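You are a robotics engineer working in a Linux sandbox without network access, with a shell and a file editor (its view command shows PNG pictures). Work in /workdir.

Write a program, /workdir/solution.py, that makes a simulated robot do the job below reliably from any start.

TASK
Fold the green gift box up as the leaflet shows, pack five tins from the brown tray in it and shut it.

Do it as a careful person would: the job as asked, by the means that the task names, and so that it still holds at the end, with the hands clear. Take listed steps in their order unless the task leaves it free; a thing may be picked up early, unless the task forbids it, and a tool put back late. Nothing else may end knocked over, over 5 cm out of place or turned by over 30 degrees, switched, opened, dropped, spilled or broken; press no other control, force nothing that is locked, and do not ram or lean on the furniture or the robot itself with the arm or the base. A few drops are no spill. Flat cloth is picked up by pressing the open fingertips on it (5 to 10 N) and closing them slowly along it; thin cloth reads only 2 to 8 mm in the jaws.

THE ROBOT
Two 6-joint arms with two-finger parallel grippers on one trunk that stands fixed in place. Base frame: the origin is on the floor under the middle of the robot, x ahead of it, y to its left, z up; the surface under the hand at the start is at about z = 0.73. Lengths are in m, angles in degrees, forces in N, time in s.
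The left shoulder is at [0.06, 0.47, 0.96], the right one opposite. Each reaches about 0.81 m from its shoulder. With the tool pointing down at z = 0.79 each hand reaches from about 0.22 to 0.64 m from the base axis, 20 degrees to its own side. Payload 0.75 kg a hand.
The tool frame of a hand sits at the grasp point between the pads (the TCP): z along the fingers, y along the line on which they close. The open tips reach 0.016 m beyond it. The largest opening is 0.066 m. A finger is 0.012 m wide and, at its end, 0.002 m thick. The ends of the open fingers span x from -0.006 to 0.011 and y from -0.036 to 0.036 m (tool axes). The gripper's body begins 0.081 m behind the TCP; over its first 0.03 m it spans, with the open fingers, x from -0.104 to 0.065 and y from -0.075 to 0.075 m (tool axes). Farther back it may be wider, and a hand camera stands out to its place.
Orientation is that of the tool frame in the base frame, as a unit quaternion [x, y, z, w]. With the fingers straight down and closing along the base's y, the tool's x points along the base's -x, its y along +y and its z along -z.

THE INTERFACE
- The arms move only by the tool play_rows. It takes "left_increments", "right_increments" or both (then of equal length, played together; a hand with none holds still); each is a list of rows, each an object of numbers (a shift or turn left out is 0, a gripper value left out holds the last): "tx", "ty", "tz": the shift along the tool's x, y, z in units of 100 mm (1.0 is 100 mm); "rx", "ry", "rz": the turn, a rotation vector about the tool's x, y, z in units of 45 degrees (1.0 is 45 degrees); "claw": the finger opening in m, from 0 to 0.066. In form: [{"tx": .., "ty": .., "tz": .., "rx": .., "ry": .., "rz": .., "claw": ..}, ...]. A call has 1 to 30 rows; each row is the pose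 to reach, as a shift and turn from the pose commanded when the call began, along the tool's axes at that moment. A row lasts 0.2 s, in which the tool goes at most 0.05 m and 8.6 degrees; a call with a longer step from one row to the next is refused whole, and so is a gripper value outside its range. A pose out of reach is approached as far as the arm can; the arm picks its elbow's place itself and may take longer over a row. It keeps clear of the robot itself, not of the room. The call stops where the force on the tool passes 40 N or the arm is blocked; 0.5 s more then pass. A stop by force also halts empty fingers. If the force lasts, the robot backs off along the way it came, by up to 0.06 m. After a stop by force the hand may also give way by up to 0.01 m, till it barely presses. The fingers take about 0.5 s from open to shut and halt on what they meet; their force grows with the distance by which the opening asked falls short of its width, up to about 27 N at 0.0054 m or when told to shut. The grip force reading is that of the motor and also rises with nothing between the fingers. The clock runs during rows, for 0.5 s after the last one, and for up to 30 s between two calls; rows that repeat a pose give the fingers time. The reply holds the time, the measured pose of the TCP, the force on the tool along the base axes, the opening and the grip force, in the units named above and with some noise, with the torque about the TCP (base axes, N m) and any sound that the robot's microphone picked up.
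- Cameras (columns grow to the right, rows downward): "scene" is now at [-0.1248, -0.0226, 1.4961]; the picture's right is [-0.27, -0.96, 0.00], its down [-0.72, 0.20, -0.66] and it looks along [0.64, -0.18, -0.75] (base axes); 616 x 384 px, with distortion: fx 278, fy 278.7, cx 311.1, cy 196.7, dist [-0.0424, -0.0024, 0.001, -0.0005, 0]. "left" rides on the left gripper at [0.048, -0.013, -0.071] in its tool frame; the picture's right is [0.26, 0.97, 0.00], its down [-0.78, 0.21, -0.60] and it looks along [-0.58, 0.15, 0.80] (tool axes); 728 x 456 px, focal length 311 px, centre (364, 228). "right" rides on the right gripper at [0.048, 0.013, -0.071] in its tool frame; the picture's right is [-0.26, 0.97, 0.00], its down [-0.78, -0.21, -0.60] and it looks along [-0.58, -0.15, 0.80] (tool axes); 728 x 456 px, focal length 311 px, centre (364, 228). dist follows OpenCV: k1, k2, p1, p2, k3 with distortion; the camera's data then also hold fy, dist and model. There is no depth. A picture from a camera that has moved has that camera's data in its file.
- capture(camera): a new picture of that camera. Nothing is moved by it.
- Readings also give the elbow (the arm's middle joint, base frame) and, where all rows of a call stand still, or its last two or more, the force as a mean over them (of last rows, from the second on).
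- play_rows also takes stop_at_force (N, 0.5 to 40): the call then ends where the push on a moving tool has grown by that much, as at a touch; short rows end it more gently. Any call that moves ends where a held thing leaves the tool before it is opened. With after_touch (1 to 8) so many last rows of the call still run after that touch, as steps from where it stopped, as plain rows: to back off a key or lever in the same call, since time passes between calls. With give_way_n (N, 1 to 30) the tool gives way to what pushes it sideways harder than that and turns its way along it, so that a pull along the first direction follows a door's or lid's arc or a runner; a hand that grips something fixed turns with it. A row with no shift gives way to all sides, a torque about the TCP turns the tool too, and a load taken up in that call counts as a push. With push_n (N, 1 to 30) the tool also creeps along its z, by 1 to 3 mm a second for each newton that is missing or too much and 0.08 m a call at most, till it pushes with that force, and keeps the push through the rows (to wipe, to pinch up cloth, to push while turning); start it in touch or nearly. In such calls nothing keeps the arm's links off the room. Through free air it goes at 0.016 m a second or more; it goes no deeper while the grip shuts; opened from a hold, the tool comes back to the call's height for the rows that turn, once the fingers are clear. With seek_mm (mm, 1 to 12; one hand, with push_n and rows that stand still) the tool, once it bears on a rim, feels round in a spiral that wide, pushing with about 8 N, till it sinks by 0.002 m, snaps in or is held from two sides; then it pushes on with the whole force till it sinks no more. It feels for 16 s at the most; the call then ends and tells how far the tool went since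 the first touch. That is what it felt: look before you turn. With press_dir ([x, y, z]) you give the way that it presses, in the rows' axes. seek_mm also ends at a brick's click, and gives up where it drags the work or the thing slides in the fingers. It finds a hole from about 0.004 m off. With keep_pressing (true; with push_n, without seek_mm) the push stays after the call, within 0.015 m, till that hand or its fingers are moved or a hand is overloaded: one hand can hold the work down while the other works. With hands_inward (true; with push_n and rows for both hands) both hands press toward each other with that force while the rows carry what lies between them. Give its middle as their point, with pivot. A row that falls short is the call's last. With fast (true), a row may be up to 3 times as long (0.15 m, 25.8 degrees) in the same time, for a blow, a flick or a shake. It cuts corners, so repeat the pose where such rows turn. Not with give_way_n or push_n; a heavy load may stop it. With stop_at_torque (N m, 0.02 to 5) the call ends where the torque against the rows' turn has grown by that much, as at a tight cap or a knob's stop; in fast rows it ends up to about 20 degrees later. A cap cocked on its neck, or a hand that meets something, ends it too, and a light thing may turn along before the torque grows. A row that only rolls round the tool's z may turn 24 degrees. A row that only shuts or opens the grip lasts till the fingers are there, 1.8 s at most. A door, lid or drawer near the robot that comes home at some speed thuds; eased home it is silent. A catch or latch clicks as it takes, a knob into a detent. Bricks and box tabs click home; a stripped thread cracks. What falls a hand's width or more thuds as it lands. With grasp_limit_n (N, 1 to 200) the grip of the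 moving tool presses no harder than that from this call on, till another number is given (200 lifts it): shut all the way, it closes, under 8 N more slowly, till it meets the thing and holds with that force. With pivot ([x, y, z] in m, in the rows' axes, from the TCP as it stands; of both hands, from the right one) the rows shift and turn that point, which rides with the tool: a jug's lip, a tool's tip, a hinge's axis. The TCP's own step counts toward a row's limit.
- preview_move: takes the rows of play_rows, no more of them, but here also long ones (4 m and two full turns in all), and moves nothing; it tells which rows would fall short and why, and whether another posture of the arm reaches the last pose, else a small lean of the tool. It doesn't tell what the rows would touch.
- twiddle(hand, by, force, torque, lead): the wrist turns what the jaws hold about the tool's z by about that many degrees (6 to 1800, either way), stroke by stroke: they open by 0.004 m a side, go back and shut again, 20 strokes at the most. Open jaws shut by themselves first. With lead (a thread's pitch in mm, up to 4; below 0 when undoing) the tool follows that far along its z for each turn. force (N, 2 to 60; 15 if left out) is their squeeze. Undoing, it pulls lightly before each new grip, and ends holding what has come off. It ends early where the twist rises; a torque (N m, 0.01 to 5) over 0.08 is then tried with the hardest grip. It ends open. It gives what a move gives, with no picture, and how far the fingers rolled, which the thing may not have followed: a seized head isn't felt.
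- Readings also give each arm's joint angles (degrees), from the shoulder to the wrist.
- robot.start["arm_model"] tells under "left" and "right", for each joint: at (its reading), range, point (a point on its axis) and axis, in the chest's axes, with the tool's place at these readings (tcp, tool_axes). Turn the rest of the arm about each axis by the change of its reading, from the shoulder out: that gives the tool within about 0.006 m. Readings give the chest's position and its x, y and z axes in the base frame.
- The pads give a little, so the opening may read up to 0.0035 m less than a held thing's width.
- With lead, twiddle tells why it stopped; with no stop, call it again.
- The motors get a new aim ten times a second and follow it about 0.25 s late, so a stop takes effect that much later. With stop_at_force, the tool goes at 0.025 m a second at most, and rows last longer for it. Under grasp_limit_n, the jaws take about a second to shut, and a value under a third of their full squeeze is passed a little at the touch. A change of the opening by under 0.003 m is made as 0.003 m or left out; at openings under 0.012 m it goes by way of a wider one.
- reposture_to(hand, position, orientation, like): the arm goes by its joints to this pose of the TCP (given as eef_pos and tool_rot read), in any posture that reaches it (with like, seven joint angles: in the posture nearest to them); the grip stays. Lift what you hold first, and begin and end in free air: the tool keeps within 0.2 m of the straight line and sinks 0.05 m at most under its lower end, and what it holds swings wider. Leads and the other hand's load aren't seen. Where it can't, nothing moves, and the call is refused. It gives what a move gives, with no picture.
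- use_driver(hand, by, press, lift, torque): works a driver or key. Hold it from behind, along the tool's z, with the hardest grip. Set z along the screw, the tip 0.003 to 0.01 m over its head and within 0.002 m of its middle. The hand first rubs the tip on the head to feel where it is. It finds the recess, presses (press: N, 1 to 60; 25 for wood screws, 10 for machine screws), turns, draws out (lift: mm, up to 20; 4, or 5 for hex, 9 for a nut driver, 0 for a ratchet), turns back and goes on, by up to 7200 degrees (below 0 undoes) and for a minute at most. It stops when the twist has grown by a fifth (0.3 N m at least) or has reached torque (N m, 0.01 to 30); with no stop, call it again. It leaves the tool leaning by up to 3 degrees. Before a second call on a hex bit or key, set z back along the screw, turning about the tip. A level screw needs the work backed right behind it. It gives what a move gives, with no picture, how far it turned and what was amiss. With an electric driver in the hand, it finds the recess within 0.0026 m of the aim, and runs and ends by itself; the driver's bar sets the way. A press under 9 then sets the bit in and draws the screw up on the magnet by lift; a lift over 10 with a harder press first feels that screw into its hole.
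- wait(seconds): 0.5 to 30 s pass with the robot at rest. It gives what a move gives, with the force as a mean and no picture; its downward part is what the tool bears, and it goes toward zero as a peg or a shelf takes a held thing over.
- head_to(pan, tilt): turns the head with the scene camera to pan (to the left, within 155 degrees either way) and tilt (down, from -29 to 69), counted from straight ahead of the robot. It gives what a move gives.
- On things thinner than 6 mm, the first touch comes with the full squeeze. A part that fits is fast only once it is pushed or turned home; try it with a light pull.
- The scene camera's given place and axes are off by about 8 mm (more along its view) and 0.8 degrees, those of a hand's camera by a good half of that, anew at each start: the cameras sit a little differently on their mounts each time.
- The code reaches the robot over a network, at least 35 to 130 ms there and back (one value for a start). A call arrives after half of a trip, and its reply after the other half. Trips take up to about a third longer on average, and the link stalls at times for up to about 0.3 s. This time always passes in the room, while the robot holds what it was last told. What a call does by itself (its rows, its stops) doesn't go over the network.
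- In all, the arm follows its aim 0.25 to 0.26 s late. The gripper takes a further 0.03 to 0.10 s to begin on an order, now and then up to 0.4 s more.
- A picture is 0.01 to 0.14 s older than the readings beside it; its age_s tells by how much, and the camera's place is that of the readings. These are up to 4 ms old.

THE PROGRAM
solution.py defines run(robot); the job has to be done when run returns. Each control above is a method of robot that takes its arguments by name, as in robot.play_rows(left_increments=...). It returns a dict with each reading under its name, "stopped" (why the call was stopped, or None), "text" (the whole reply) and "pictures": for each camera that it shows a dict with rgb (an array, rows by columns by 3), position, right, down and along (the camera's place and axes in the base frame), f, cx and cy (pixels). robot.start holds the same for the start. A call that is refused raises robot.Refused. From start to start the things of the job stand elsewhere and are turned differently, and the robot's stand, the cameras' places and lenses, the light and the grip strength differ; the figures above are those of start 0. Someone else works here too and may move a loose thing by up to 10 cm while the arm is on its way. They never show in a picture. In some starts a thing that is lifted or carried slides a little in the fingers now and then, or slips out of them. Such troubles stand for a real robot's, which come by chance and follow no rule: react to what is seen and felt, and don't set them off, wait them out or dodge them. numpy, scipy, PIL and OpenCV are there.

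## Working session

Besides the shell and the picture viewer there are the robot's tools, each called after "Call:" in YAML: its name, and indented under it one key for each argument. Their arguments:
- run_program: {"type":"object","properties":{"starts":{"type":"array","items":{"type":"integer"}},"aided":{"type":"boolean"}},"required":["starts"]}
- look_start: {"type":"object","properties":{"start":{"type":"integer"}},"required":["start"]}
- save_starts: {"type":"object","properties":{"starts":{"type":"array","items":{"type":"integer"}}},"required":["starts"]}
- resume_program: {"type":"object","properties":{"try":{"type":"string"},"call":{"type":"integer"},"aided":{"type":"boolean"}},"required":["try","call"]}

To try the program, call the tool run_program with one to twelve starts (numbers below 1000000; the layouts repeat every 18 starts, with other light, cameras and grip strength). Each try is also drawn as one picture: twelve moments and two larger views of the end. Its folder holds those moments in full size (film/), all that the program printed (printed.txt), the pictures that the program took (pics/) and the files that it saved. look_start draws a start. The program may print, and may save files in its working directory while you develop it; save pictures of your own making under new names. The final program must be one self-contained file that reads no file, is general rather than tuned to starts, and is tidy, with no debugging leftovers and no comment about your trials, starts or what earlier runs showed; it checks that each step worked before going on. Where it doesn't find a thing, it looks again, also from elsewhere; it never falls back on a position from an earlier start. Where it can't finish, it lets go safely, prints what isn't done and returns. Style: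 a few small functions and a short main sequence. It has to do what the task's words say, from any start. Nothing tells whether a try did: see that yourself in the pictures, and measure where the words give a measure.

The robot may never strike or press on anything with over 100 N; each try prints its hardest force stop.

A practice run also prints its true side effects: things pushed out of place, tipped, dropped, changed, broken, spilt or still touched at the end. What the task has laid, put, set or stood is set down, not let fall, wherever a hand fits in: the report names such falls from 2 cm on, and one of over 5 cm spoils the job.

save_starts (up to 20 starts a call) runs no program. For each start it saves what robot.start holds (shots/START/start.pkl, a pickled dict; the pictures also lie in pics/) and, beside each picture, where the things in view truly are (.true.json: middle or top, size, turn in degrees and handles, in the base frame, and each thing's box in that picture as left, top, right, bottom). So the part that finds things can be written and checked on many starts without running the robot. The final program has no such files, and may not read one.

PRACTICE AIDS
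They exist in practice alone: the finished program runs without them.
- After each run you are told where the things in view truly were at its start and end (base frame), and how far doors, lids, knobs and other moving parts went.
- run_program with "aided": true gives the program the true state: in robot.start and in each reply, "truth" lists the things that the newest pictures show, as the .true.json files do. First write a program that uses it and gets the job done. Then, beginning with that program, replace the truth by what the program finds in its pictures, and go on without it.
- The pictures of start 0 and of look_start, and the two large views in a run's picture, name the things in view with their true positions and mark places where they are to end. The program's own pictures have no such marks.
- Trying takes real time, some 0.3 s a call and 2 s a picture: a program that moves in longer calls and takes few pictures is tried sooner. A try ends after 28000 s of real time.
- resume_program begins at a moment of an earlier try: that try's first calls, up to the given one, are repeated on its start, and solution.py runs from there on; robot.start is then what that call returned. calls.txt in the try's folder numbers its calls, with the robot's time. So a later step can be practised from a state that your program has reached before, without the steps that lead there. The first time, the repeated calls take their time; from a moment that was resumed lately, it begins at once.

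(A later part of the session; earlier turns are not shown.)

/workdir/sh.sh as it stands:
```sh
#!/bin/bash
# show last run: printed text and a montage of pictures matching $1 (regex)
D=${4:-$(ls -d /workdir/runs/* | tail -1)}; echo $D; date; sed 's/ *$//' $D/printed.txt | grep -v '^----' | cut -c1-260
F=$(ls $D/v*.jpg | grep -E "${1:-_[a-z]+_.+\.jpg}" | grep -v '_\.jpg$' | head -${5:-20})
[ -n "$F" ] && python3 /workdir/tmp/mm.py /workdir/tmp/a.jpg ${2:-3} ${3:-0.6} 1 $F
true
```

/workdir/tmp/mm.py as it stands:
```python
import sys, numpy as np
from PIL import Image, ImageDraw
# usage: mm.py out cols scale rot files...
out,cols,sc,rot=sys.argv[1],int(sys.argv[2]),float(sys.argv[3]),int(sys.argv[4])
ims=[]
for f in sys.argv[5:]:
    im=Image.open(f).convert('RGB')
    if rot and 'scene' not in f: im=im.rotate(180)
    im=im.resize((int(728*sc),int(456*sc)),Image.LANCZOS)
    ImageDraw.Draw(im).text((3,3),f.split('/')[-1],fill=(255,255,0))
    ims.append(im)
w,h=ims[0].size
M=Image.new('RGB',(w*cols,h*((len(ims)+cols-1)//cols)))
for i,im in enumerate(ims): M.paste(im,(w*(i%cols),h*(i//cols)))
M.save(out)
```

Call:
resume_program:
  try: "022_start15"
  call: 65
  aided: true

```text
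start 15: the program ran to its end; ended at 272 s after 126 calls; force stops 0; side effects: none; picture: runs/024_start15/film.png
truly, at the start (base frame, m): green gift box middle [0.392, 0.157, 0.731], turned -4.0 degrees; tin middle [0.371, -0.242, 0.749], turned 58.0 degrees; green gift box inside top [0.392, 0.159, 0.733], turned -4.0 degrees; tin middle [0.374, -0.171, 0.749], turned 83.0 degrees; tin middle [0.435, -0.209, 0.749], turned 33.0 degrees; tin middle [0.311, -0.203, 0.749], turned 108.0 degrees; tin middle [0.432, -0.281, 0.749], turned 8.0 degrees; brown tray middle [0.388, -0.216, 0.737], turned 58.0 degrees; green gift box front wall middle [0.383, 0.041, 0.731], turned to -0.0 degrees (shut 90.0, open 0.0); green gift box wall top middle [0.381, 0.012, 0.731], turned to -0.0 degrees (shut 90.0, open 0.0); green gift box left front ear middle [0.272, 0.048, 0.731], turned to -0.0 degrees (shut 90.0, open 0.0); green gift box inner wall middle [0.379, -0.015, 0.731], turned to 0.0 degrees (shut 90.0, open 0.0); green gift box left side middle [0.28, 0.165, 0.731], turned to 0.0 degrees (shut 90.0, open 0.0); green gift box right front ear middle [0.495, 0.032, 0.731], turned to -0.0 degrees (shut 90.0, open 0.0); green gift box right side middle [0.503, 0.149, 0.731], turned to 0.0 degrees (shut 90.0, open 0.0); green gift box back wall middle [0.4, 0.274, 0.731], turned to -0.0 degrees (shut 90.0, open 0.0)
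truly, at the end (base frame, m): green gift box middle [0.248, 0.162, 0.732], turned -3.0 degrees; tin middle [0.371, -0.242, 0.749], turned 58.0 degrees; green gift box inside top [0.248, 0.163, 0.733], turned -3.0 degrees; tin middle [0.374, -0.171, 0.749], turned 83.0 degrees; tin middle [0.435, -0.209, 0.749], turned 33.0 degrees; tin middle [0.311, -0.203, 0.749], turned 108.0 degrees; tin middle [0.432, -0.281, 0.749], turned 8.0 degrees; green gift box right back ear middle [0.365, 0.272, 0.732], turned to 0.1 degrees (shut 90.0, open 0.0); green gift box back wall middle [0.254, 0.278, 0.732], turned to 0.0 degrees (shut 90.0, open 0.0); green gift box right side middle [0.359, 0.156, 0.732], turned to 0.1 degrees (shut 90.0, open 0.0); green gift box right lid wing middle [0.361, 0.388, 0.732], turned to 0.0 degrees (shut 90.0, open 0.0); green gift box lid middle [0.26, 0.39, 0.732], turned to -0.0 degrees (shut 90.0, open 0.0); green gift box left back ear middle [0.143, 0.284, 0.732], turned to 0.0 degrees (shut 90.0, open 0.0); green gift box left side middle [0.136, 0.167, 0.732], turned to 0.0 degrees (shut 90.0, open 0.0); green gift box right front ear middle [0.353, 0.039, 0.732], turned to 0.1 degrees (shut 90.0, open 0.0); green gift box front wall middle [0.242, 0.045, 0.732], turned to 0.1 degrees (shut 90.0, open 0.0)
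truly, parts that move: green gift box front wall turns from 90 (shut) to 0 (open) degrees: -0 at the start, -0 to 0.2 on the way, 0.1 at the end; green gift box wall top turns from 90 (shut) to 0 (open) degrees: -0 at the start, -0 to -0 on the way, 0 at the end; green gift box left front ear turns from 90 (shut) to 0 (open) degrees: -0 at the start, -0 to -0 on the way, 0 at the end; green gift box inner wall turns from 90 (shut) to 0 (open) degrees: 0 at the start, 0 to 0 on the way, 0 at the end; green gift box left side turns from 90 (shut) to 0 (open) degrees: 0 at the start, 0 to 0 on the way, 0 at the end; green gift box right front ear turns from 90 (shut) to 0 (open) degrees: -0 at the start, -0 to 0.1 on the way, 0.1 at the end; green gift box right side turns from 90 (shut) to 0 (open) degrees: 0 at the start, -0.1 to 0.1 on the way, 0.1 at the end; green gift box back wall turns from 90 (shut) to 0 (open) degrees: -0 at the start, -0 to -0 on the way, 0 at the end
                                                                                                                                                                                                                                                                                                                                                                                                                                                                                                                                                                                                                                                                                                                                                                                                                                                                                                                                                                                                                                                                                                                                                                                                                                                                                                                                                                                                                                                                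                                                                                                                                                                                                                                                                                                                                                                                                                                                                                                                                                                                                                                                                                                                                                                                                                                                                                                                                                                                                                                                                                                                                  .
```

```bash
cd /workdir && ./sh.sh . 4 0.5 "" 16
```

```text
/workdir/runs/024_start15
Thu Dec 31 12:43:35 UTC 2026
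 choose left 2  room 7.0 [-0. 63. 62.]
 67 see [388.1 155.4  -3.3] true (array([392., 157.]), -4.0)
  73 116s sq      [[-46.5, 0.2], [16.0, 2.9]] w 62.6 g 12.0 F [15 -5 16] J5 60
  75 120s rolled  [[18.1, 3.5], [18.1, 3.5]] w 0.0 g 24.5 F [1 0 5] J5 21
 78 see [360.6 155.3  -2.8] true (array([365., 157.]), -3.0) far side=1/0
 choose left 14  room 9.0 [ 9. 69. 52.]
  84 130s sq      [[-46.9, 1.1], [15.8, 3.6]] w 62.8 g 10.5 F [15 -5 14] J5 64
  86 133s rolled  [[8.7, 11.3], [20.4, 4.8]] w 13.4 g 0.1 F [ 5 -2  3] J5 34
 89 see [343.5 154.3  -2.6] true (array([347., 157.]), -3.0) far side=1/0
 choose left 0  room 10.0 [-0. 63. 52.]
 91 see [343.4 154.6  -2.6] true (array([347., 157.]), -3.0)
  97 145s sq      [[-43.6, 0.3], [17.6, 3.0]] w 61.3 g 10.2 F [13 -5 14] J5 58
  99 148s rolled  [[5.3, 12.2], [19.9, 4.0]] w 16.7 g 0.1 F [ 4 -2  6] J5 27
 102 see [319.  157.2  -3.6] true (array([322., 160.]), -4.0) far side=0/0
 choose left 0  room 12.0 [-0. 60. 51.]
  106 157s sq      [[-45.7, 0.2], [16.2, 2.9]] w 62.0 g 12.0 F [12 -4 15] J5 55
  108 160s rolled  [[14.1, 8.2], [21.6, 4.0]] w 8.6 g 0.1 F [ 2 -2  5] J5 26
 111 see [292.5 160.4  -4.8] true (array([296., 163.]), -5.0) far side=1/0
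 choose left 14  room 17.0 [ 9. 64. 48.]
 113 see [292.3 159.8  -4.9] true (array([296., 163.]), -5.0)
  117 170s sq      [[-47.4, 1.0], [13.9, 3.6]] w 61.3 g 10.9 F [11 -2 14] J5 56
  119 173s rolled  [[18.4, 7.5], [18.6, 7.4]] w 0.2 g 0.1 F [ 1 -2  1] J5 33
 122 see [269.7 159.3  -4.8] true (array([273., 162.]), -5.0) far side=0/0
 choose left 14  room 19.0 [ 9. 63. 45.]
  125 181s sq      [[-45.6, 1.3], [13.6, 3.9]] w 59.3 g 7.2 F [12 -4 15] J5 53
  127 184s rolled  [[11.0, 9.9], [20.3, 4.8]] w 10.6 g 0.0 F [ 4 -4  1] J5 34
 130 see [246.7 160.   -4.2] true (array([250., 163.]), -5.0) far side=0/0
 choose left 14  room 21.0 [ 8. 62. 42.]
  136 194s sq      [[-45.8, 1.1], [14.8, 3.8]] w 60.6 g 7.6 F [ 6  0 17] J5 51
  138 197s rolled  [[7.8, 13.1], [23.0, 4.7]] w 17.4 g 0.0 F [ 2 -1  4] J5 34
 141 see [221.7 159.5  -3.7] true (array([225., 163.]), -4.0) far side=1/0
SLIDE [221.7 159.5  -3.7] -> [265. 160.  -3.]
 choose left 16 (0, 20, 0, 20) room 23.0 [-16.  67. -39.]
 143 see [220.9 159.4  -3.8] true (array([225., 163.]), -4.0)
 148 see [264.1 160.6  -2.3] true (array([267., 164.]), -3.0)
 choose left 14  room 21.0 [ 8. 62. 42.]
 150 see [263.4 160.3  -2.2] true (array([267., 164.]), -3.0)
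  153 220s sq      [[-44.7, 1.1], [14.7, 3.7]] w 59.4 g 8.5 F [ 9 -2 14] J5 52
  155 224s rolled  [[17.9, 7.0], [17.9, 7.0]] w 0.0 g 24.3 F [1 0 4] J5 35
 158 see [246.9 159.7  -1.8] true (array([250., 163.]), -2.0) far side=1/0
 choose left 0  room 15.0 [-0. 55. 42.]
 160 see [247.  159.3  -1.7] true (array([250., 163.]), -2.0)
  166 236s sq      [[-47.4, 0.3], [13.5, 3.0]] w 61.0 g 11.8 F [10 -1 16] J5 46
  168 240s rolled  [[19.5, 5.6], [19.5, 5.6]] w 0.0 g 0.1 F [1 0 2] J5 29
 171 see [215.9 162.1  -3.6] true (array([219., 166.]), -4.0) far side=0/0
SLIDE [215.9 162.1  -3.6] -> [265. 160.  -3.]
 choose left 16 (0, 20, 0, 20) room 23.0 [-16.  66. -39.]
 173 see [214.8 162.2  -3.7] true (array([219., 166.]), -4.0)
 178 see [261.2 159.5  -2.5] true (array([264., 163.]), -3.0)
 choose left 14  room 21.0 [ 8. 62. 42.]
 180 see [260.6 159.4  -2.5] true (array([264., 163.]), -3.0)
  186 265s sq      [[-48.1, 1.2], [13.0, 3.7]] w 61.2 g 11.0 F [13 -4 17] J5 52
  188 268s rolled  [[11.9, 11.3], [22.9, 5.2]] w 12.6 g 0.0 F [1 0 2] J5 35
 191 see [244.7 158.7  -2.4] true (array([248., 162.]), -3.0) far side=1/0
EXC run:1025 > experiment:1072 > raise_panel:943 <run_path>.Failed: the far side does not come up
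                                                                                                                                                                                                                                                                    
```

```bash
cd /workdir && wc -l src/*.py dev/*.py && cat src/a_core.py
```

```text
  284 src/a_core.py
  169 src/b_vision.py
  129 src/c_box.py
  163 src/d_room.py
  200 src/e_steps.py
   26 src/f_setup.py
   13 dev/e1.py
   27 dev/e2.py
   22 dev/e3.py
   97 dev/harness.py
   30 dev/kin.py
   11 dev/lib.py
   35 dev/lib0.py
   15 dev/plan.py
   58 dev/pnp.py
   23 dev/util.py
   22 dev/x1.py
   22 dev/x2.py
   21 dev/x3.py
   25 dev/x4.py
   21 dev/x5.py
   35 dev/x6.py
   32 dev/x7.py
    8 dev/x8.py
    3 dev/x9.py
 1491 total
"""Folds a mailer box, packs five tins into it and shuts it.

Lengths are in mm and angles in degrees; joint angles alone are in radians. Poses are 4x4 matrices.
A hand's pose is that of the point midway between the ends of its fingers.
"""
from contextlib import suppress
from itertools import product

import cv2
import numpy as np
from scipy.ndimage import map_coordinates
from scipy.spatial.transform import Rotation

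TABLE = 730.0
DEG = np.pi / 180


class Failed(Exception):
    """A step of the job could not be done."""


# ---------------------------------------------------------------- geometry

def shift(x=0.0, y=0.0, z=0.0):
    pose = np.eye(4)
    pose[:3, 3] = x, y, z
    return pose


def turn(x=0.0, y=0.0, z=0.0):
    pose = np.eye(4)
    pose[:3, :3] = cv2.Rodrigues(np.array([x, y, z]) * DEG)[0]
    return pose


def nudge(six):
    return shift(*six[:3]) @ turn(*six[3:])


inv = np.linalg.inv
norm = np.linalg.norm


def apply(pose, points):
    moved = np.asarray(points, float) @ np.swapaxes(pose[..., :3, :3], -1, -2)
    return moved + (pose[:3, 3] if pose.ndim == 2 else pose[..., None, :3, 3])


def between(a, b):
    """Shift and rotation vector that lead from pose a to pose b, in the outer axes."""
    return np.r_[b[:3, 3] - a[:3, 3], Rotation.from_matrix(b[:3, :3] @ a[:3, :3].T).as_rotvec() / DEG]


def blend(a, b, share):
    step = between(a, b) * share
    pose = turn(*step[3:]) @ a
    pose[:3, 3] = a[:3, 3] + step[:3]
    return pose


def steps(a, b, mm, degrees):
    step = between(a, b)
    return max(1, int(np.ceil(max(norm(step[:3]) / mm, norm(step[3:]) / degrees))))


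# ---------------------------------------------------------------- the arms

LINKS = [(0, 0, 0), (59.55, 0, 300), (0, 0, 200), (0, 0, 100), (0, 0, 105), (0, 0, 95)]
AXES = [2, 1, 1, 2, 1, 2]
MASSES = np.array([0, 1.0, 0.32, 0.41, 0.12, 0.75])
LIMITS = np.array([[-175, -104, 2, -175, -105, -175], [175, 70, 178, 175, 126, 175]]) * DEG
STIFFNESS = np.array([43, 265, 227, 50, 50, 10])
FINGER_ENDS = shift(3, 0, 16)
# Spread of an arm's errors: joint zeros, sag per load, link lengths, its stand, its camera's mount.
ARM_SPREAD = np.r_[np.array([1, 0.7, 0.7, 2.5, 2, 3]) * DEG, np.array([0.01, 0.04, 0.08, 0.3, 0.2, 1]) * DEG,
                   1.5, 1.5, 10, 10, 4, 0.5, 0.5, 1, 5, 5, 8, 0.5, 0.5, 0.5]


def chain(q, stretch=(0, 0)):
    """Hand pose, joint places and joint axes, counted from the shoulder."""
    axes, places, rot, at = [], [], np.eye(3), np.zeros(3)
    for angle, axis, link, extra in zip(q, AXES, LINKS, (0, *stretch, 0, 0, 0)):
        c, s = np.cos(angle), np.sin(angle)
        axes.append(rot[:, axis])
        places.append(at)
        rot = rot @ ([[c, -s, 0], [s, c, 0], [0, 0, 1]] if axis == 2 else [[c, 0, s], [0, 1, 0], [-s, 0, c]])
        at = at + rot @ link + rot[:, 2] * extra
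    pose = shift(*at)
    pose[:3, :3] = rot
    return pose @ FINGER_ENDS, np.array(places), np.array(axes)


def jacobian(q):
    pose, places, axes = chain(q)
    return np.vstack([np.cross(axes, pose[:3, 3] - places).T, axes.T / DEG])


def weight_torques(q):
    _, places, axes = chain(q)
    middles = (places + np.vstack([places[1:], places[5]])) / 2
    levers = np.cumsum((middles * MASSES[:, None])[::-1], 0)[::-1] - places * np.cumsum(MASSES[::-1])[::-1, None]
    return 9.81e-3 * (levers[:, 0] * axes[:, 1] - levers[:, 1] * axes[:, 0])


class Arm:
    """One arm, with a model of its errors and of how its soft joints trail their aims."""

    def __init__(self, name, reading):
        self.name = name
        self.side = 1 if name == "left" else -1
        self.shoulder = shift(60, 470 * self.side, 960)
        self.errors = np.zeros(len(ARM_SPREAD))
        self.read(reading)
        self.goal = self.q
        self.aim = self.nominal(self.q)
        self.claw = self.width
        self.way = np.zeros(6)
        self.mount = shift(44.8, -12.8 * self.side, -86.7) @ turn(z=165.1 * self.side) @ turn(y=36.64) @ turn(z=-90)
        # Lag of each joint, in degrees, per term of lag_terms; refined by a Kalman filter as the arm moves.
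        self.lag = np.array([[0, 0, 0.18, 0], [0, -0.06, 0.1, 0.11], [0, 0.03, 0.15, 0.11],
                             [0, 0, 0.25, 0], [0, 0, 0.23, 0], [0, 0, 0.22, 0]])
        self.lag_spread = np.array([np.diag(s) ** 2 for s in (
            [0.1, 0, 0.05, 0], [0.2, 0.06, 0.1, 0.03], [0.2, 0.1, 0.1, 0.04],
            [0.3, 1, 0.06, 0.1], [0.3, 1, 0.06, 0.1], [0.3, 1, 0.06, 0])])

    def read(self, reading):
        """Takes the joints from the reading, refined by the more finely given tool pose."""
        flip = -self.side
        q = np.delete(reading[self.name + "_joint angles"], 2) * DEG * [flip, 1, 1, flip, 1, flip]
        tool = shift(*np.multiply(reading[self.name + "_eef_pos"], 1000))
        tool[:3, :3] = Rotation.from_quat(reading[self.name + "_tool_rot"]).as_matrix()
        miss = between(self.nominal(q), tool @ FINGER_ENDS)
        self.q = q + np.linalg.lstsq(np.vstack([jacobian(q), np.eye(6) * 2 / DEG]), np.r_[miss, np.zeros(6)])[0]
        self.width = reading[self.name + "_width"] * 1000

    def nominal(self, q):
        return self.shoulder @ chain(q)[0]

    def pose(self, q=None, errors=None):
        """Where the hand truly is."""
        q = self.q if q is None else q
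        e = self.errors if errors is None else errors
        return self.shoulder @ nudge(e[14:20]) @ chain(q + e[:6] + e[6:12] * weight_torques(q), e[12:14])[0]

    def camera_mount(self, errors=None):
        e = self.errors if errors is None else errors
        return shift(*e[20:23]) @ self.mount @ turn(*e[23:])

    def solve(self, pose, near=None):
        """Joints that put the hand at the pose, with the wrist bent as it is at near; None where there are none."""
        q = self.solve_nominal(pose, near)
        wanted = pose
        for _ in range(4):
            true = self.solve_nominal(wanted, q)
            q = true - self.errors[:6] - self.errors[6:12] * weight_torques(q)
            wanted = pose @ inv(self.pose(q)) @ self.nominal(true)
        inside = np.all((q > LIMITS[0] + 2 * DEG) & (q < LIMITS[1] - 2 * DEG))
        return q if inside and norm(between(self.pose(q), pose)) < 1 else None

    def solve_nominal(self, pose, near):
        return min(self.postures(pose)[0], key=lambda q: abs(q[3] - (0 if near is None else near[3])))

    def postures(self, poses):
        """The joints of a faultless arm for the poses, for both ways of bending the wrist, and the reach to spare."""
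        local = inv(self.shoulder) @ poses @ inv(FINGER_ENDS)
        x, y, z = np.moveaxis(local[..., :3, 3] - 200 * local[..., :3, 2], -1, 0)
        upper, crook = np.hypot(59.55, 300), np.arctan2(59.55, 300)
        far = np.sqrt(x * x + y * y + z * z)
        span = far.clip(50, 600)
        waist = np.arctan2(y, x)
        shoulder = np.arctan2(np.hypot(x, y), z) - np.arccos((upper**2 + span**2 - 300**2) / (2 * upper * span)) - crook
        elbow = np.arccos((span**2 - upper**2 - 300**2) / (600 * upper)) + crook
        rot = np.moveaxis(local, (-2, -1), (0, 1))
        out, across = np.cos(waist) * rot[0] + np.sin(waist) * rot[1], np.cos(waist) * rot[1] - np.sin(waist) * rot[0]
        c, s = np.cos(shoulder + elbow), np.sin(shoulder + elbow)
        down, along = c * out - s * rot[2], s * out + c * rot[2]
        return np.array([np.stack([waist, shoulder, elbow, np.arctan2(way * across[2], way * down[2]),
                                   way * np.arccos(along[2].clip(-1, 1)), np.arctan2(way * along[1], -way * along[0])], -1)
                         for way in (1, -1)]), 600 - far

    @staticmethod
    def lag_terms(q, way, relief=0.0):
        load = weight_torques(q)
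        return np.stack([np.ones(6), load, way, way * abs(load + relief)], 1)

    def aims(self, path, force):
        """The poses to command so that the joints come to follow the path while the hand exerts the force."""
        aims = []
        for q in path:
            self.way = np.clip(self.way + (q - self.goal) / (0.05 * DEG), -1, 1)
            relief = -force @ jacobian(q)[:3] / 1000
            way = self.way * np.where(self.way * relief > 1, 0.3, 1)
            lag = (self.lag * self.lag_terms(q, way, relief)).sum(1) * DEG
            aims.append(self.nominal(q + lag - relief / STIFFNESS))
            self.goal = q
        return aims

    def learn(self, before):
        """Learns the lag from the joints that have just moved freely."""
        lags = (self.solve_nominal(self.aim, self.q) - self.q) / DEG
        for j, terms in enumerate(self.lag_terms(self.q, self.way)):
            if (self.q[j] - before[j]) * self.way[j] > 0.15 * DEG and abs(lags[j]) < 4:
                self.lag_spread[j][0, 0] += 0.05**2
                gain = self.lag_spread[j] @ terms / (terms @ self.lag_spread[j] @ terms + 0.2**2)
                self.lag[j] += gain * (lags[j] - self.lag[j] @ terms)
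                self.lag_spread[j] -= np.outer(gain, terms @ self.lag_spread[j])


class Rig:
    """The robot: both arms and the cameras."""

    def __init__(self, robot):
        self.robot = robot
        self.left, self.right = self.arms = Arm("left", robot.start), Arm("right", robot.start)
        self.head_errors = np.zeros(6)

    def play(self, arm, path, claws=None, free=True, press=0.0, push=(0, 0), **options):
        """Leads the arm along a path of joint angles, one a row, pressing down and pushing sideways (newtons)."""
        rows, last, claw = [], arm.aim, arm.claw
        for aim, wanted in zip(arm.aims(path, np.array([*push[:2], -press])), claws or [claw] * len(path)):
            claw = wanted if abs(wanted - claw) >= 3 else claw
            count = steps(last, aim, 44, 8.3)
            rows += [(blend(last, aim, (i + 1) / count), claw) for i in range(count)]
            last = aim
        before = arm.q
        for first in range(0, len(rows), 30):
            part = rows[first:first + 30]
            moves = [between(np.eye(4), FINGER_ENDS @ inv(arm.aim) @ aim @ inv(FINGER_ENDS)) for aim, _ in part]
            increments = [dict(zip(("tx", "ty", "tz", "rx", "ry", "rz"), np.r_[move[:3] / 100, move[3:] / 45].tolist()))
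                          for move in moves]
            for row, (_, claw) in zip(increments, part):
                if claw != arm.claw:
                    row["claw"], arm.claw = min(float(claw) / 1000, 0.066), claw
            self.reply = self.robot.play_rows(**{arm.name + "_increments": increments}, **options)
            arm.aim = part[-1][0]
            for each in self.arms:
                each.read(self.reply)
            if self.reply["stopped"] or "out of reach" in self.reply["text"]:
                arm.goal, arm.aim = arm.q, arm.nominal(arm.q)
                raise Failed(f"the {arm.name} arm was stopped: {self.reply['stopped'] or 'out of reach'}")
        if free and not press:
            arm.learn(before)

    def move(self, arm, *poses, claw=None, pace=8, free=True, **options):
        """Moves the hand straight from pose to pose, pace mm a row. A pose may be a pair with an opening."""
        path, claws, q, last = [], [], arm.goal, arm.pose(arm.goal)
        opening = arm.claw if claw is None else claw
        for pose in poses:
            pose, wanted = pose if isinstance(pose, tuple) else (pose, opening)
            count = steps(last, pose, pace, min(pace * 0.75, 6))
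            for share in np.arange(1, count + 1) / count:
                q = arm.solve(blend(last, pose, share), q)
                if q is None:
                    raise Failed(f"the {arm.name} hand cannot reach {pose[:3, 3].round()}")
                path.append(q)
                claws.append(opening + (wanted - opening) * share)
            last, opening = pose, wanted
        self.play(arm, path, claws, free, **options)

    def swing(self, arm, pose, claw=None):
        """Moves the hand through free air, by its joints."""
        goal = arm.solve(pose)
        if goal is None:
            raise Failed(f"the {arm.name} hand cannot reach {pose[:3, 3].round()}")
        count = max(steps(arm.pose(), pose, 35, 7), int(abs(goal - arm.q).max() / DEG / 7))
        path = list(np.linspace(arm.q, goal, count + 1)[1:]) + [goal]
        self.play(arm, path, [arm.claw if claw is None else claw] * len(path))

    def settle(self, arm, pose, within=1.3, tries=3):
        """Corrects the hand until it rests at the pose."""
        for _ in range(tries):
            if norm(between(arm.pose(), pose)[:3]) < within:
                return
            arm.goal = arm.q
            self.play(arm, [arm.solve(pose, arm.q)] * 2)

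    def look(self, arm=None):
        """A picture from that arm's camera, or else from the head's."""
        name = arm.name if arm else "scene"
        view = View(self.robot.capture(camera=name)["pictures"][name])
        view.pose = arm.pose() @ arm.camera_mount() if arm else view.pose @ nudge(self.head_errors)
        return view
```

```bash
cd /workdir && cat src/b_vision.py src/c_box.py
```

```text
# ---------------------------------------------------------------- pictures

class View:
    """A picture with its camera."""

    def __init__(self, picture):
        self.rgb = cv2.GaussianBlur(np.asarray(picture["rgb"], np.float32), (0, 0), 0.8)
        self.pose = shift(*np.multiply(picture["position"], 1000))
        self.pose[:3, :3] = Rotation.from_matrix(np.c_[picture["right"], picture["down"], picture["along"]]).as_matrix()
        self.focal = np.array([picture["f"], picture.get("fy", picture["f"])])
        self.centre = np.array([picture["cx"], picture["cy"]]) - 0.5
        self.dist = np.array(picture.get("dist", np.zeros(5)), float)
        r, g, b = self.rgb.transpose(2, 0, 1)
        self.green = np.clip(np.minimum((g - r) / (g + r + 12) / 0.2, (g - b) / (g + b + 12) / 0.04 + 0.3), 0, 1)

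    def project(self, points, pose=None):
        local = apply(inv(self.pose if pose is None else pose), points)
        flat = np.clip(local[..., :2] / np.maximum(local[..., 2:], 1), -1.5, 1.5)
        square = (flat**2).sum(-1, keepdims=True)
        k1, k2, p1, p2, k3 = self.dist
        radial = 1 + square * (k1 + square * (k2 + square * k3)) + 2 * (flat @ [p2, p1])[..., None]
        return (flat * radial + square * [p2, p1]) * self.focal + self.centre

    def sample(self, image, pixels):
        return map_coordinates(image, [pixels[..., 1], pixels[..., 0]], order=1, cval=np.nan)

    def from_above(self, image, xs, ys, z):
        """The image as a map of the level plane at height z; rows go with x and columns with y."""
        pixels = self.project(np.stack(np.meshgrid(xs, ys, [z], indexing="ij"), -1)[:, :, 0]).astype(np.float32)
        return cv2.remap(image.astype(np.float32), pixels[..., 0], pixels[..., 1], cv2.INTER_LINEAR)

    def find_edges(self, points, along, reach, pose=None, dark=False):
        """Looks across the given edges for the border of the green card, or of a dark finger.

        The card lies to the right of the way along. Gives which were found, their pixels and their normals.
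        """
        pixels = self.project(points, pose)
        normals = (self.project(points + along * 0.1, pose) - pixels)[:, ::-1] * [-1, 1]
        normals /= norm(normals, axis=1, keepdims=True) + 1e-12
        offsets = np.arange(-reach - 3, reach + 3.1, 0.5)
        lines = pixels[:, None] + normals[:, None] * offsets[:, None]
        r, g, green = (self.sample(image, lines) for image in (self.rgb[..., 0], self.rgb[..., 1], self.green))
        if dark:
            rise, fits = np.gradient(g, axis=1), g[:, 10:] > 1.3 * g[:, :-10]
        else:
            rise = np.gradient(r - g, axis=1)
            fits = (green[:, :-10] > 0.6) & (green[:, 10:] < 0.35) & (r[:, 10:] > 1.2 * r[:, :-10])
        rise = np.nan_to_num(rise).clip(0)
        score = rise[:, 5:-5] * fits * np.exp(-0.5 * (offsets[5:-5] / reach) ** 2)
        weights = rise**2 * (abs(offsets - offsets[5:-5][score.argmax(1), None]) < 2.6) + 1e-12
        offset = weights @ offsets / weights.sum(1) + 0.2
        return score.max(1) > 0.5, pixels + normals * offset[:, None], normals


def fit(model, guess, spread, reaches, start=None):
    """Adjusts parameters until the model's edges lie on those in the pictures.

    model(parameters) lists (view, camera pose, edge points, edge directions, dark).
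    Gives the parameters and, for each entry of that list, which points were found close by.
    """
    guess, spread = np.asarray(guess, float), np.asarray(spread, float)
    x = np.zeros(len(guess)) if start is None else (start - guess) / spread

    def misses(x):
        return [((view.project(points, pose) - pixels) * normals).sum(1)
                for (view, pose, points, _, _), (_, pixels, normals) in zip(model(guess + x * spread), found)]

    for reach in reaches:
        found = [view.find_edges(points, along() if callable(along) else along, reach, pose, dark)
                 for view, pose, points, along, dark in model(guess + x * spread)]
        seen = np.concatenate([each[0] for each in found])
        miss = np.concatenate(misses(x))[seen]
        slopes = np.array([(np.concatenate(misses(x + 1e-3 * e))[seen] - miss) / 1e-3 for e in np.eye(len(x))])
        step = np.zeros(len(x))
        for scale in reach * np.array([1, 0.5, 0.3, 0.2, 0.2, 0.2]):
            weighted = slopes / (1 + ((miss + step @ slopes) / scale) ** 2) / max(1, reach / 4) ** 2
            step = -np.linalg.solve(weighted @ slopes.T + np.eye(len(x)), weighted @ miss + x)
        x = x + step
    return guess + x * spread, [each[0] & (abs(miss) < 1.2) for each, miss in zip(found, misses(x))]


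def edge_points(corners, gap=4.0, closed=True):
    """Points along the longer sides of a polygon, with the sides' directions."""
    corners = np.asarray(corners, float)
    points, along = [np.zeros((0, 3))], [np.zeros((0, 3))]
    for a, b in list(zip(corners, np.roll(corners, -1, 0)))[:None if closed else -1]:
        length = norm(b - a)
        if length > 9:
            points.append(a + np.linspace(2.5, length - 2.5, int(length / gap))[:, None] * (b - a) / length)
            along.append(np.tile((b - a) / length, (len(points[-1]), 1)))
    return np.vstack(points), np.vstack(along)


def join(parts):
    return tuple(np.vstack(each) for each in zip(*parts))


def mirrored(half):
    return half + [(-u, v) for u, v in half[::-1]]


# The flat blank, from the middle of its bottom: u across it, v towards the lid.
CARD = 3.0
OUTLINE = mirrored([(30, -196), (31, -199), (64, -199), (65, -196), (80.4, -196), (83.3, -148.5), (89, -148),
                    (124, -148), (134, -128), (134, -89), (136, -89), (136, 89), (134, 89), (134, 125), (124, 145),
                    (90, 145), (82.9, 146.3), (99.1, 154.8), (112.4, 171.9), (123.5, 193.2), (123.5, 290.8),
                    (82.8, 306.7), (82.3, 314), (76.8, 314), (65.2, 355.2)])
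SLOTS = [[(u, -83), (u + 36, -83), (u + 36, -87.3), (u, -87.3)] for u in (30, -66)]
BLANK_EDGES = join(edge_points([(u, v, CARD) for u, v in polygon]) for polygon in (OUTLINE, *SLOTS))
FINGER = np.array([(-19.4, 36.9, -40), (-5, 32.85, 0), (5, 32.85, 0), (5, 35, 0), (11, 48.1, -30)])
FINGER_EDGES = join(edge_points(corners, 1.5, closed=False) for corners in (FINGER[::-1], FINGER * [1, -1, 1]))


def on_table(x, y, yaw):
    """The pose, or poses, of something that lies on the table."""
    c, s = np.cos(yaw * DEG), np.sin(yaw * DEG)
    cells = np.broadcast_arrays(c, -s, 0, x, s, c, 0, y, 0, 0, 1, TABLE, 0, 0, 0, 1)
    return np.stack(cells, -1).reshape(*np.shape(yaw), 4, 4)


def search_blank(view):
    """Rough x, y and yaw of the flat blank, and the share of it that shows."""
    cell = 5.0
    xs, ys = np.arange(-250, 1050, cell), np.arange(-800, 1000, cell)
    light = np.clip((view.rgb[..., 0] - 70) / 30, 0, 1)
    chart = view.from_above(view.green - (1 - view.green) * light, xs, ys, TABLE + CARD)
    best = (0, None)
    for yaw in range(-180, 180, 3):
        corners = apply(turn(z=yaw), [(u, v, 0) for u, v in OUTLINE])[:, 1::-1] / cell + 80
        shape = cv2.fillPoly(np.zeros((161, 161), np.float32), [corners.round().astype(np.int32)], 1)
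        scores = cv2.matchTemplate(chart, 2 * shape - cv2.dilate(shape, np.ones((9, 9))), cv2.TM_CCORR) / shape.sum()
        i, j = np.unravel_index(scores.argmax(), scores.shape)
        best = max(best, (scores[i, j], (xs[i + 80], ys[j + 80], yaw)), key=lambda each: each[0])
    return best[::-1]


def find_blank(rig):
    """Finds the blank with the head's camera, and that camera's errors by it."""
    view = rig.look()
    place, share = search_blank(view)
    if share < 0.5:
        return None

    def model(x):
        return [(view, inv(on_table(*x[:3])) @ view.pose @ nudge(x[3:]), *BLANK_EDGES, False)]

    x, _ = fit(model, np.r_[place, np.zeros(6)], [50, 50, 20, 4, 4, 8, 0.5, 0.5, 0.5], (10, 6, 4, 3, 3))
    rig.head_errors += x[3:]
    return x[:3]


def calibrate(arm, shots, place):
    """Fits the arm's errors to its pictures of the blank and of its own open fingers."""
    fingers = View({**shots[0][2], "rgb": np.mean([view.rgb for _, view, _ in shots], 0)})

    def tips(x):
        return [(fingers, arm.camera_mount(np.r_[np.zeros(20), x]), *FINGER_EDGES, True)]

    def model(errors):
        mount = arm.camera_mount(errors)
        return tips(errors[20:]) + [(view, inv(on_table(*place)) @ arm.pose(q, errors) @ mount, *BLANK_EDGES, False)
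                                    for q, view, _ in shots]

    mount, _ = fit(tips, np.zeros(6), ARM_SPREAD[20:], (70, 70, 50, 30, 20, 10, 5))
    arm.errors, found = fit(model, np.zeros(len(ARM_SPREAD)), ARM_SPREAD, (60, 50, 35, 20, 12, 6, 4, 3),
                            np.r_[np.zeros(20), mount])
    return [int(each.sum()) for each in found]


# ---------------------------------------------------------------- the box

def panels():
    """Each panel of the blank: its parent and its corners, anticlockwise; the first two lie on its crease."""
    table = {
        "bottom": (None, [(86.5, 91.5), (-86.5, 91.5), (-86.5, -91.5), (86.5, -91.5)]),
        "front": ("bottom", [(88, -91.5), (-88, -91.5), (-88, -141.5), (88, -141.5)]),
        "rim": ("front", [(83.5, -141.5), (-83.5, -141.5), (-83.5, -148.5), (83.5, -148.5)]),
        "lining": ("rim", [(83.3, -148.5), (-83.3, -148.5), (-80.4, -196), (80.4, -196)]),
        "back": ("bottom", [(-86.5, 91.5), (86.5, 91.5), (86.5, 141.5), (-86.5, 141.5)]),
        "lid": ("back", [(-82.3, 141.5), (82.3, 141.5), (82.3, 314), (-82.3, 314)]),
        "flap": ("lid", [(-76.8, 314), (76.8, 314), (65.2, 355.2), (-65.2, 355.2)])}
    for name, parent, corners in (
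            ("side", "bottom", [(86.5, 89), (86.5, -89), (136, -89), (136, 89)]),
            ("front ear", "{} side", [(134, -88.2), (89, -88.2), (89, -148), (124, -148), (134, -128)]),
            ("back ear", "{} side", [(90, 88.2), (134, 88.2), (134, 125), (124, 145), (90, 145)]),
            ("wing", "lid", [(82.3, 306.9), (82.3, 146), (99.1, 154.8), (112.4, 171.9), (123.5, 193.2),
                             (123.5, 290.8)])):
        table["far " + name] = parent.format("far"), corners
        table["near " + name] = parent.format("near"), [(-u, v) for u, v in corners[1::-1] + corners[:1:-1]]
    return {name: (parent, np.array([(u, v, CARD / 2) for u, v in corners]))
            for name, (parent, corners) in table.items()}


PANELS = panels()


def cut_edges(name):
    corners = PANELS[name][1]
    if name == "bottom":
        return join(edge_points([(u, v, CARD / 2) for u, v in slot], 2) for slot in SLOTS)
    return edge_points(np.roll(corners, -1, 0), 3, closed=False)


CUT_EDGES = {name: cut_edges(name) for name in PANELS}


class Box:
    """Where the box lies and how far each of its creases is folded."""

    def __init__(self, place):
        self.state = {**dict(zip(("x", "y", "yaw"), place)), **{name: 0.0 for name in PANELS}}

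    def place(self):
        return np.array([self.state[name] for name in ("x", "y", "yaw")])

    def pose(self):
        return on_table(*self.place())

    def put(self, pose):
        self.state.update(x=pose[0, 3], y=pose[1, 3], yaw=np.arctan2(pose[1, 0], pose[0, 0]) / DEG)

    def slope(self, name):
        return sum(self.state[each] for each in CREASES.get(name, [name]))

    def frame(self, name, changes=()):
        """What takes the panel's points from the flat blank to where they are on the box."""
        parent, (a, b, *_) = PANELS[name]
        if parent is None:
            return np.eye(4)
        angle = dict(changes).get(name, self.state[name])
        return self.frame(parent, changes) @ shift(*a) @ turn(*(b - a) / norm(b - a) * angle) @ shift(*-a)

    def points(self):
        return np.vstack([apply(frame, edge_points(PANELS[name][1], 20)[0].tolist() + PANELS[name][1].tolist())
                          for name, frame in self.frames().items()])

    def gap(self, points):
        return np.min([gap_to_block(points, frame, PANELS[name][1].min(0) - 1.5, PANELS[name][1].max(0) + 1.5)
                       for name, frame in self.frames().items()], 0)

    def frames(self, changes=()):
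        """For each panel, what takes its points from the flat blank to where they are now."""
        state = {**self.state, **dict(changes)}
        frames = {"bottom": on_table(state["x"], state["y"], state["yaw"])}
        for name, (parent, (a, b, *_)) in list(PANELS.items())[1:]:
            frames[name] = frames[parent] @ shift(*a) @ turn(*(b - a) / norm(b - a) * state[name]) @ shift(*-a)
        return frames

    def edges(self, view, frames):
        """The rims of the panels' faces towards the camera, as an entry of a model to fit."""
        eye = view.pose[:3, 3]
        facing = {name: np.tanh((apply(inv(frame), eye)[2] - CARD / 2) / 3) for name, frame in frames.items()}
        points = np.vstack([apply(frames[name], CUT_EDGES[name][0] + [0, 0, facing[name] * CARD / 2])
                            for name in PANELS])

        def directions():
            along = np.vstack([CUT_EDGES[name][1] @ frames[name][:3, :3].T * facing[name] for name in PANELS])
            for name, (_, corners) in PANELS.items():
                start, ends = apply(inv(frames[name]), eye), apply(inv(frames[name]), points)
                share = (CARD / 2 - start[2]) / (ends[:, 2] - start[2] + 1e-9)
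                hits = start + share[:, None] * (ends - start)
                inside = np.cross(np.roll(corners, -1, 0) - corners, hits[:, None] - corners)[..., 2].min(1) > 0
                along[inside & (share > 0) & (share < 1)] = 0
            return along

        return view, view.pose, points, directions, False

    def measure(self, views, loose=(), slid=4.0):
        """Updates the state from pictures. The creases named loose may be anywhere within the range given.

        Gives how many edge points were found on each panel.
        """
        owners = np.concatenate([[name] * len(CUT_EDGES[name][0]) for name in PANELS])

        def refine(spreads, reaches):
            def model(x):
                frames = self.frames(zip(spreads, x))
                return [self.edges(view, frames) for view in views]

            x, found = fit(model, [self.state[name] for name in spreads], list(spreads.values()), reaches)
            self.state.update(zip(spreads, x))
            return found

        def support(name, angle):
            frames = self.frames({name: angle})
            return sum(view.find_edges(points, along(), 1.5)[0].sum()
                       for view, _, points, along, _ in (self.edges(view, frames) for view in views))

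        place = {"x": slid, "y": slid, "yaw": slid / 2}
        refine(place, (5 * slid, 3 * slid, 6, 4))
        for name, (low, high) in dict(loose).items():
            angles = np.arange(low, high + 1, 2.0)
            self.state[name] = max(angles, key=lambda angle: support(name, angle) - abs(angle - self.state[name]) / 20)
        folded = {name: 1.5 for name in PANELS if self.state[name] or name in loose}
        found = refine({**place, **folded}, (6, 4, 3))
        return {name: int(sum(each[owners == name].sum() for each in found)) for name in PANELS}
```

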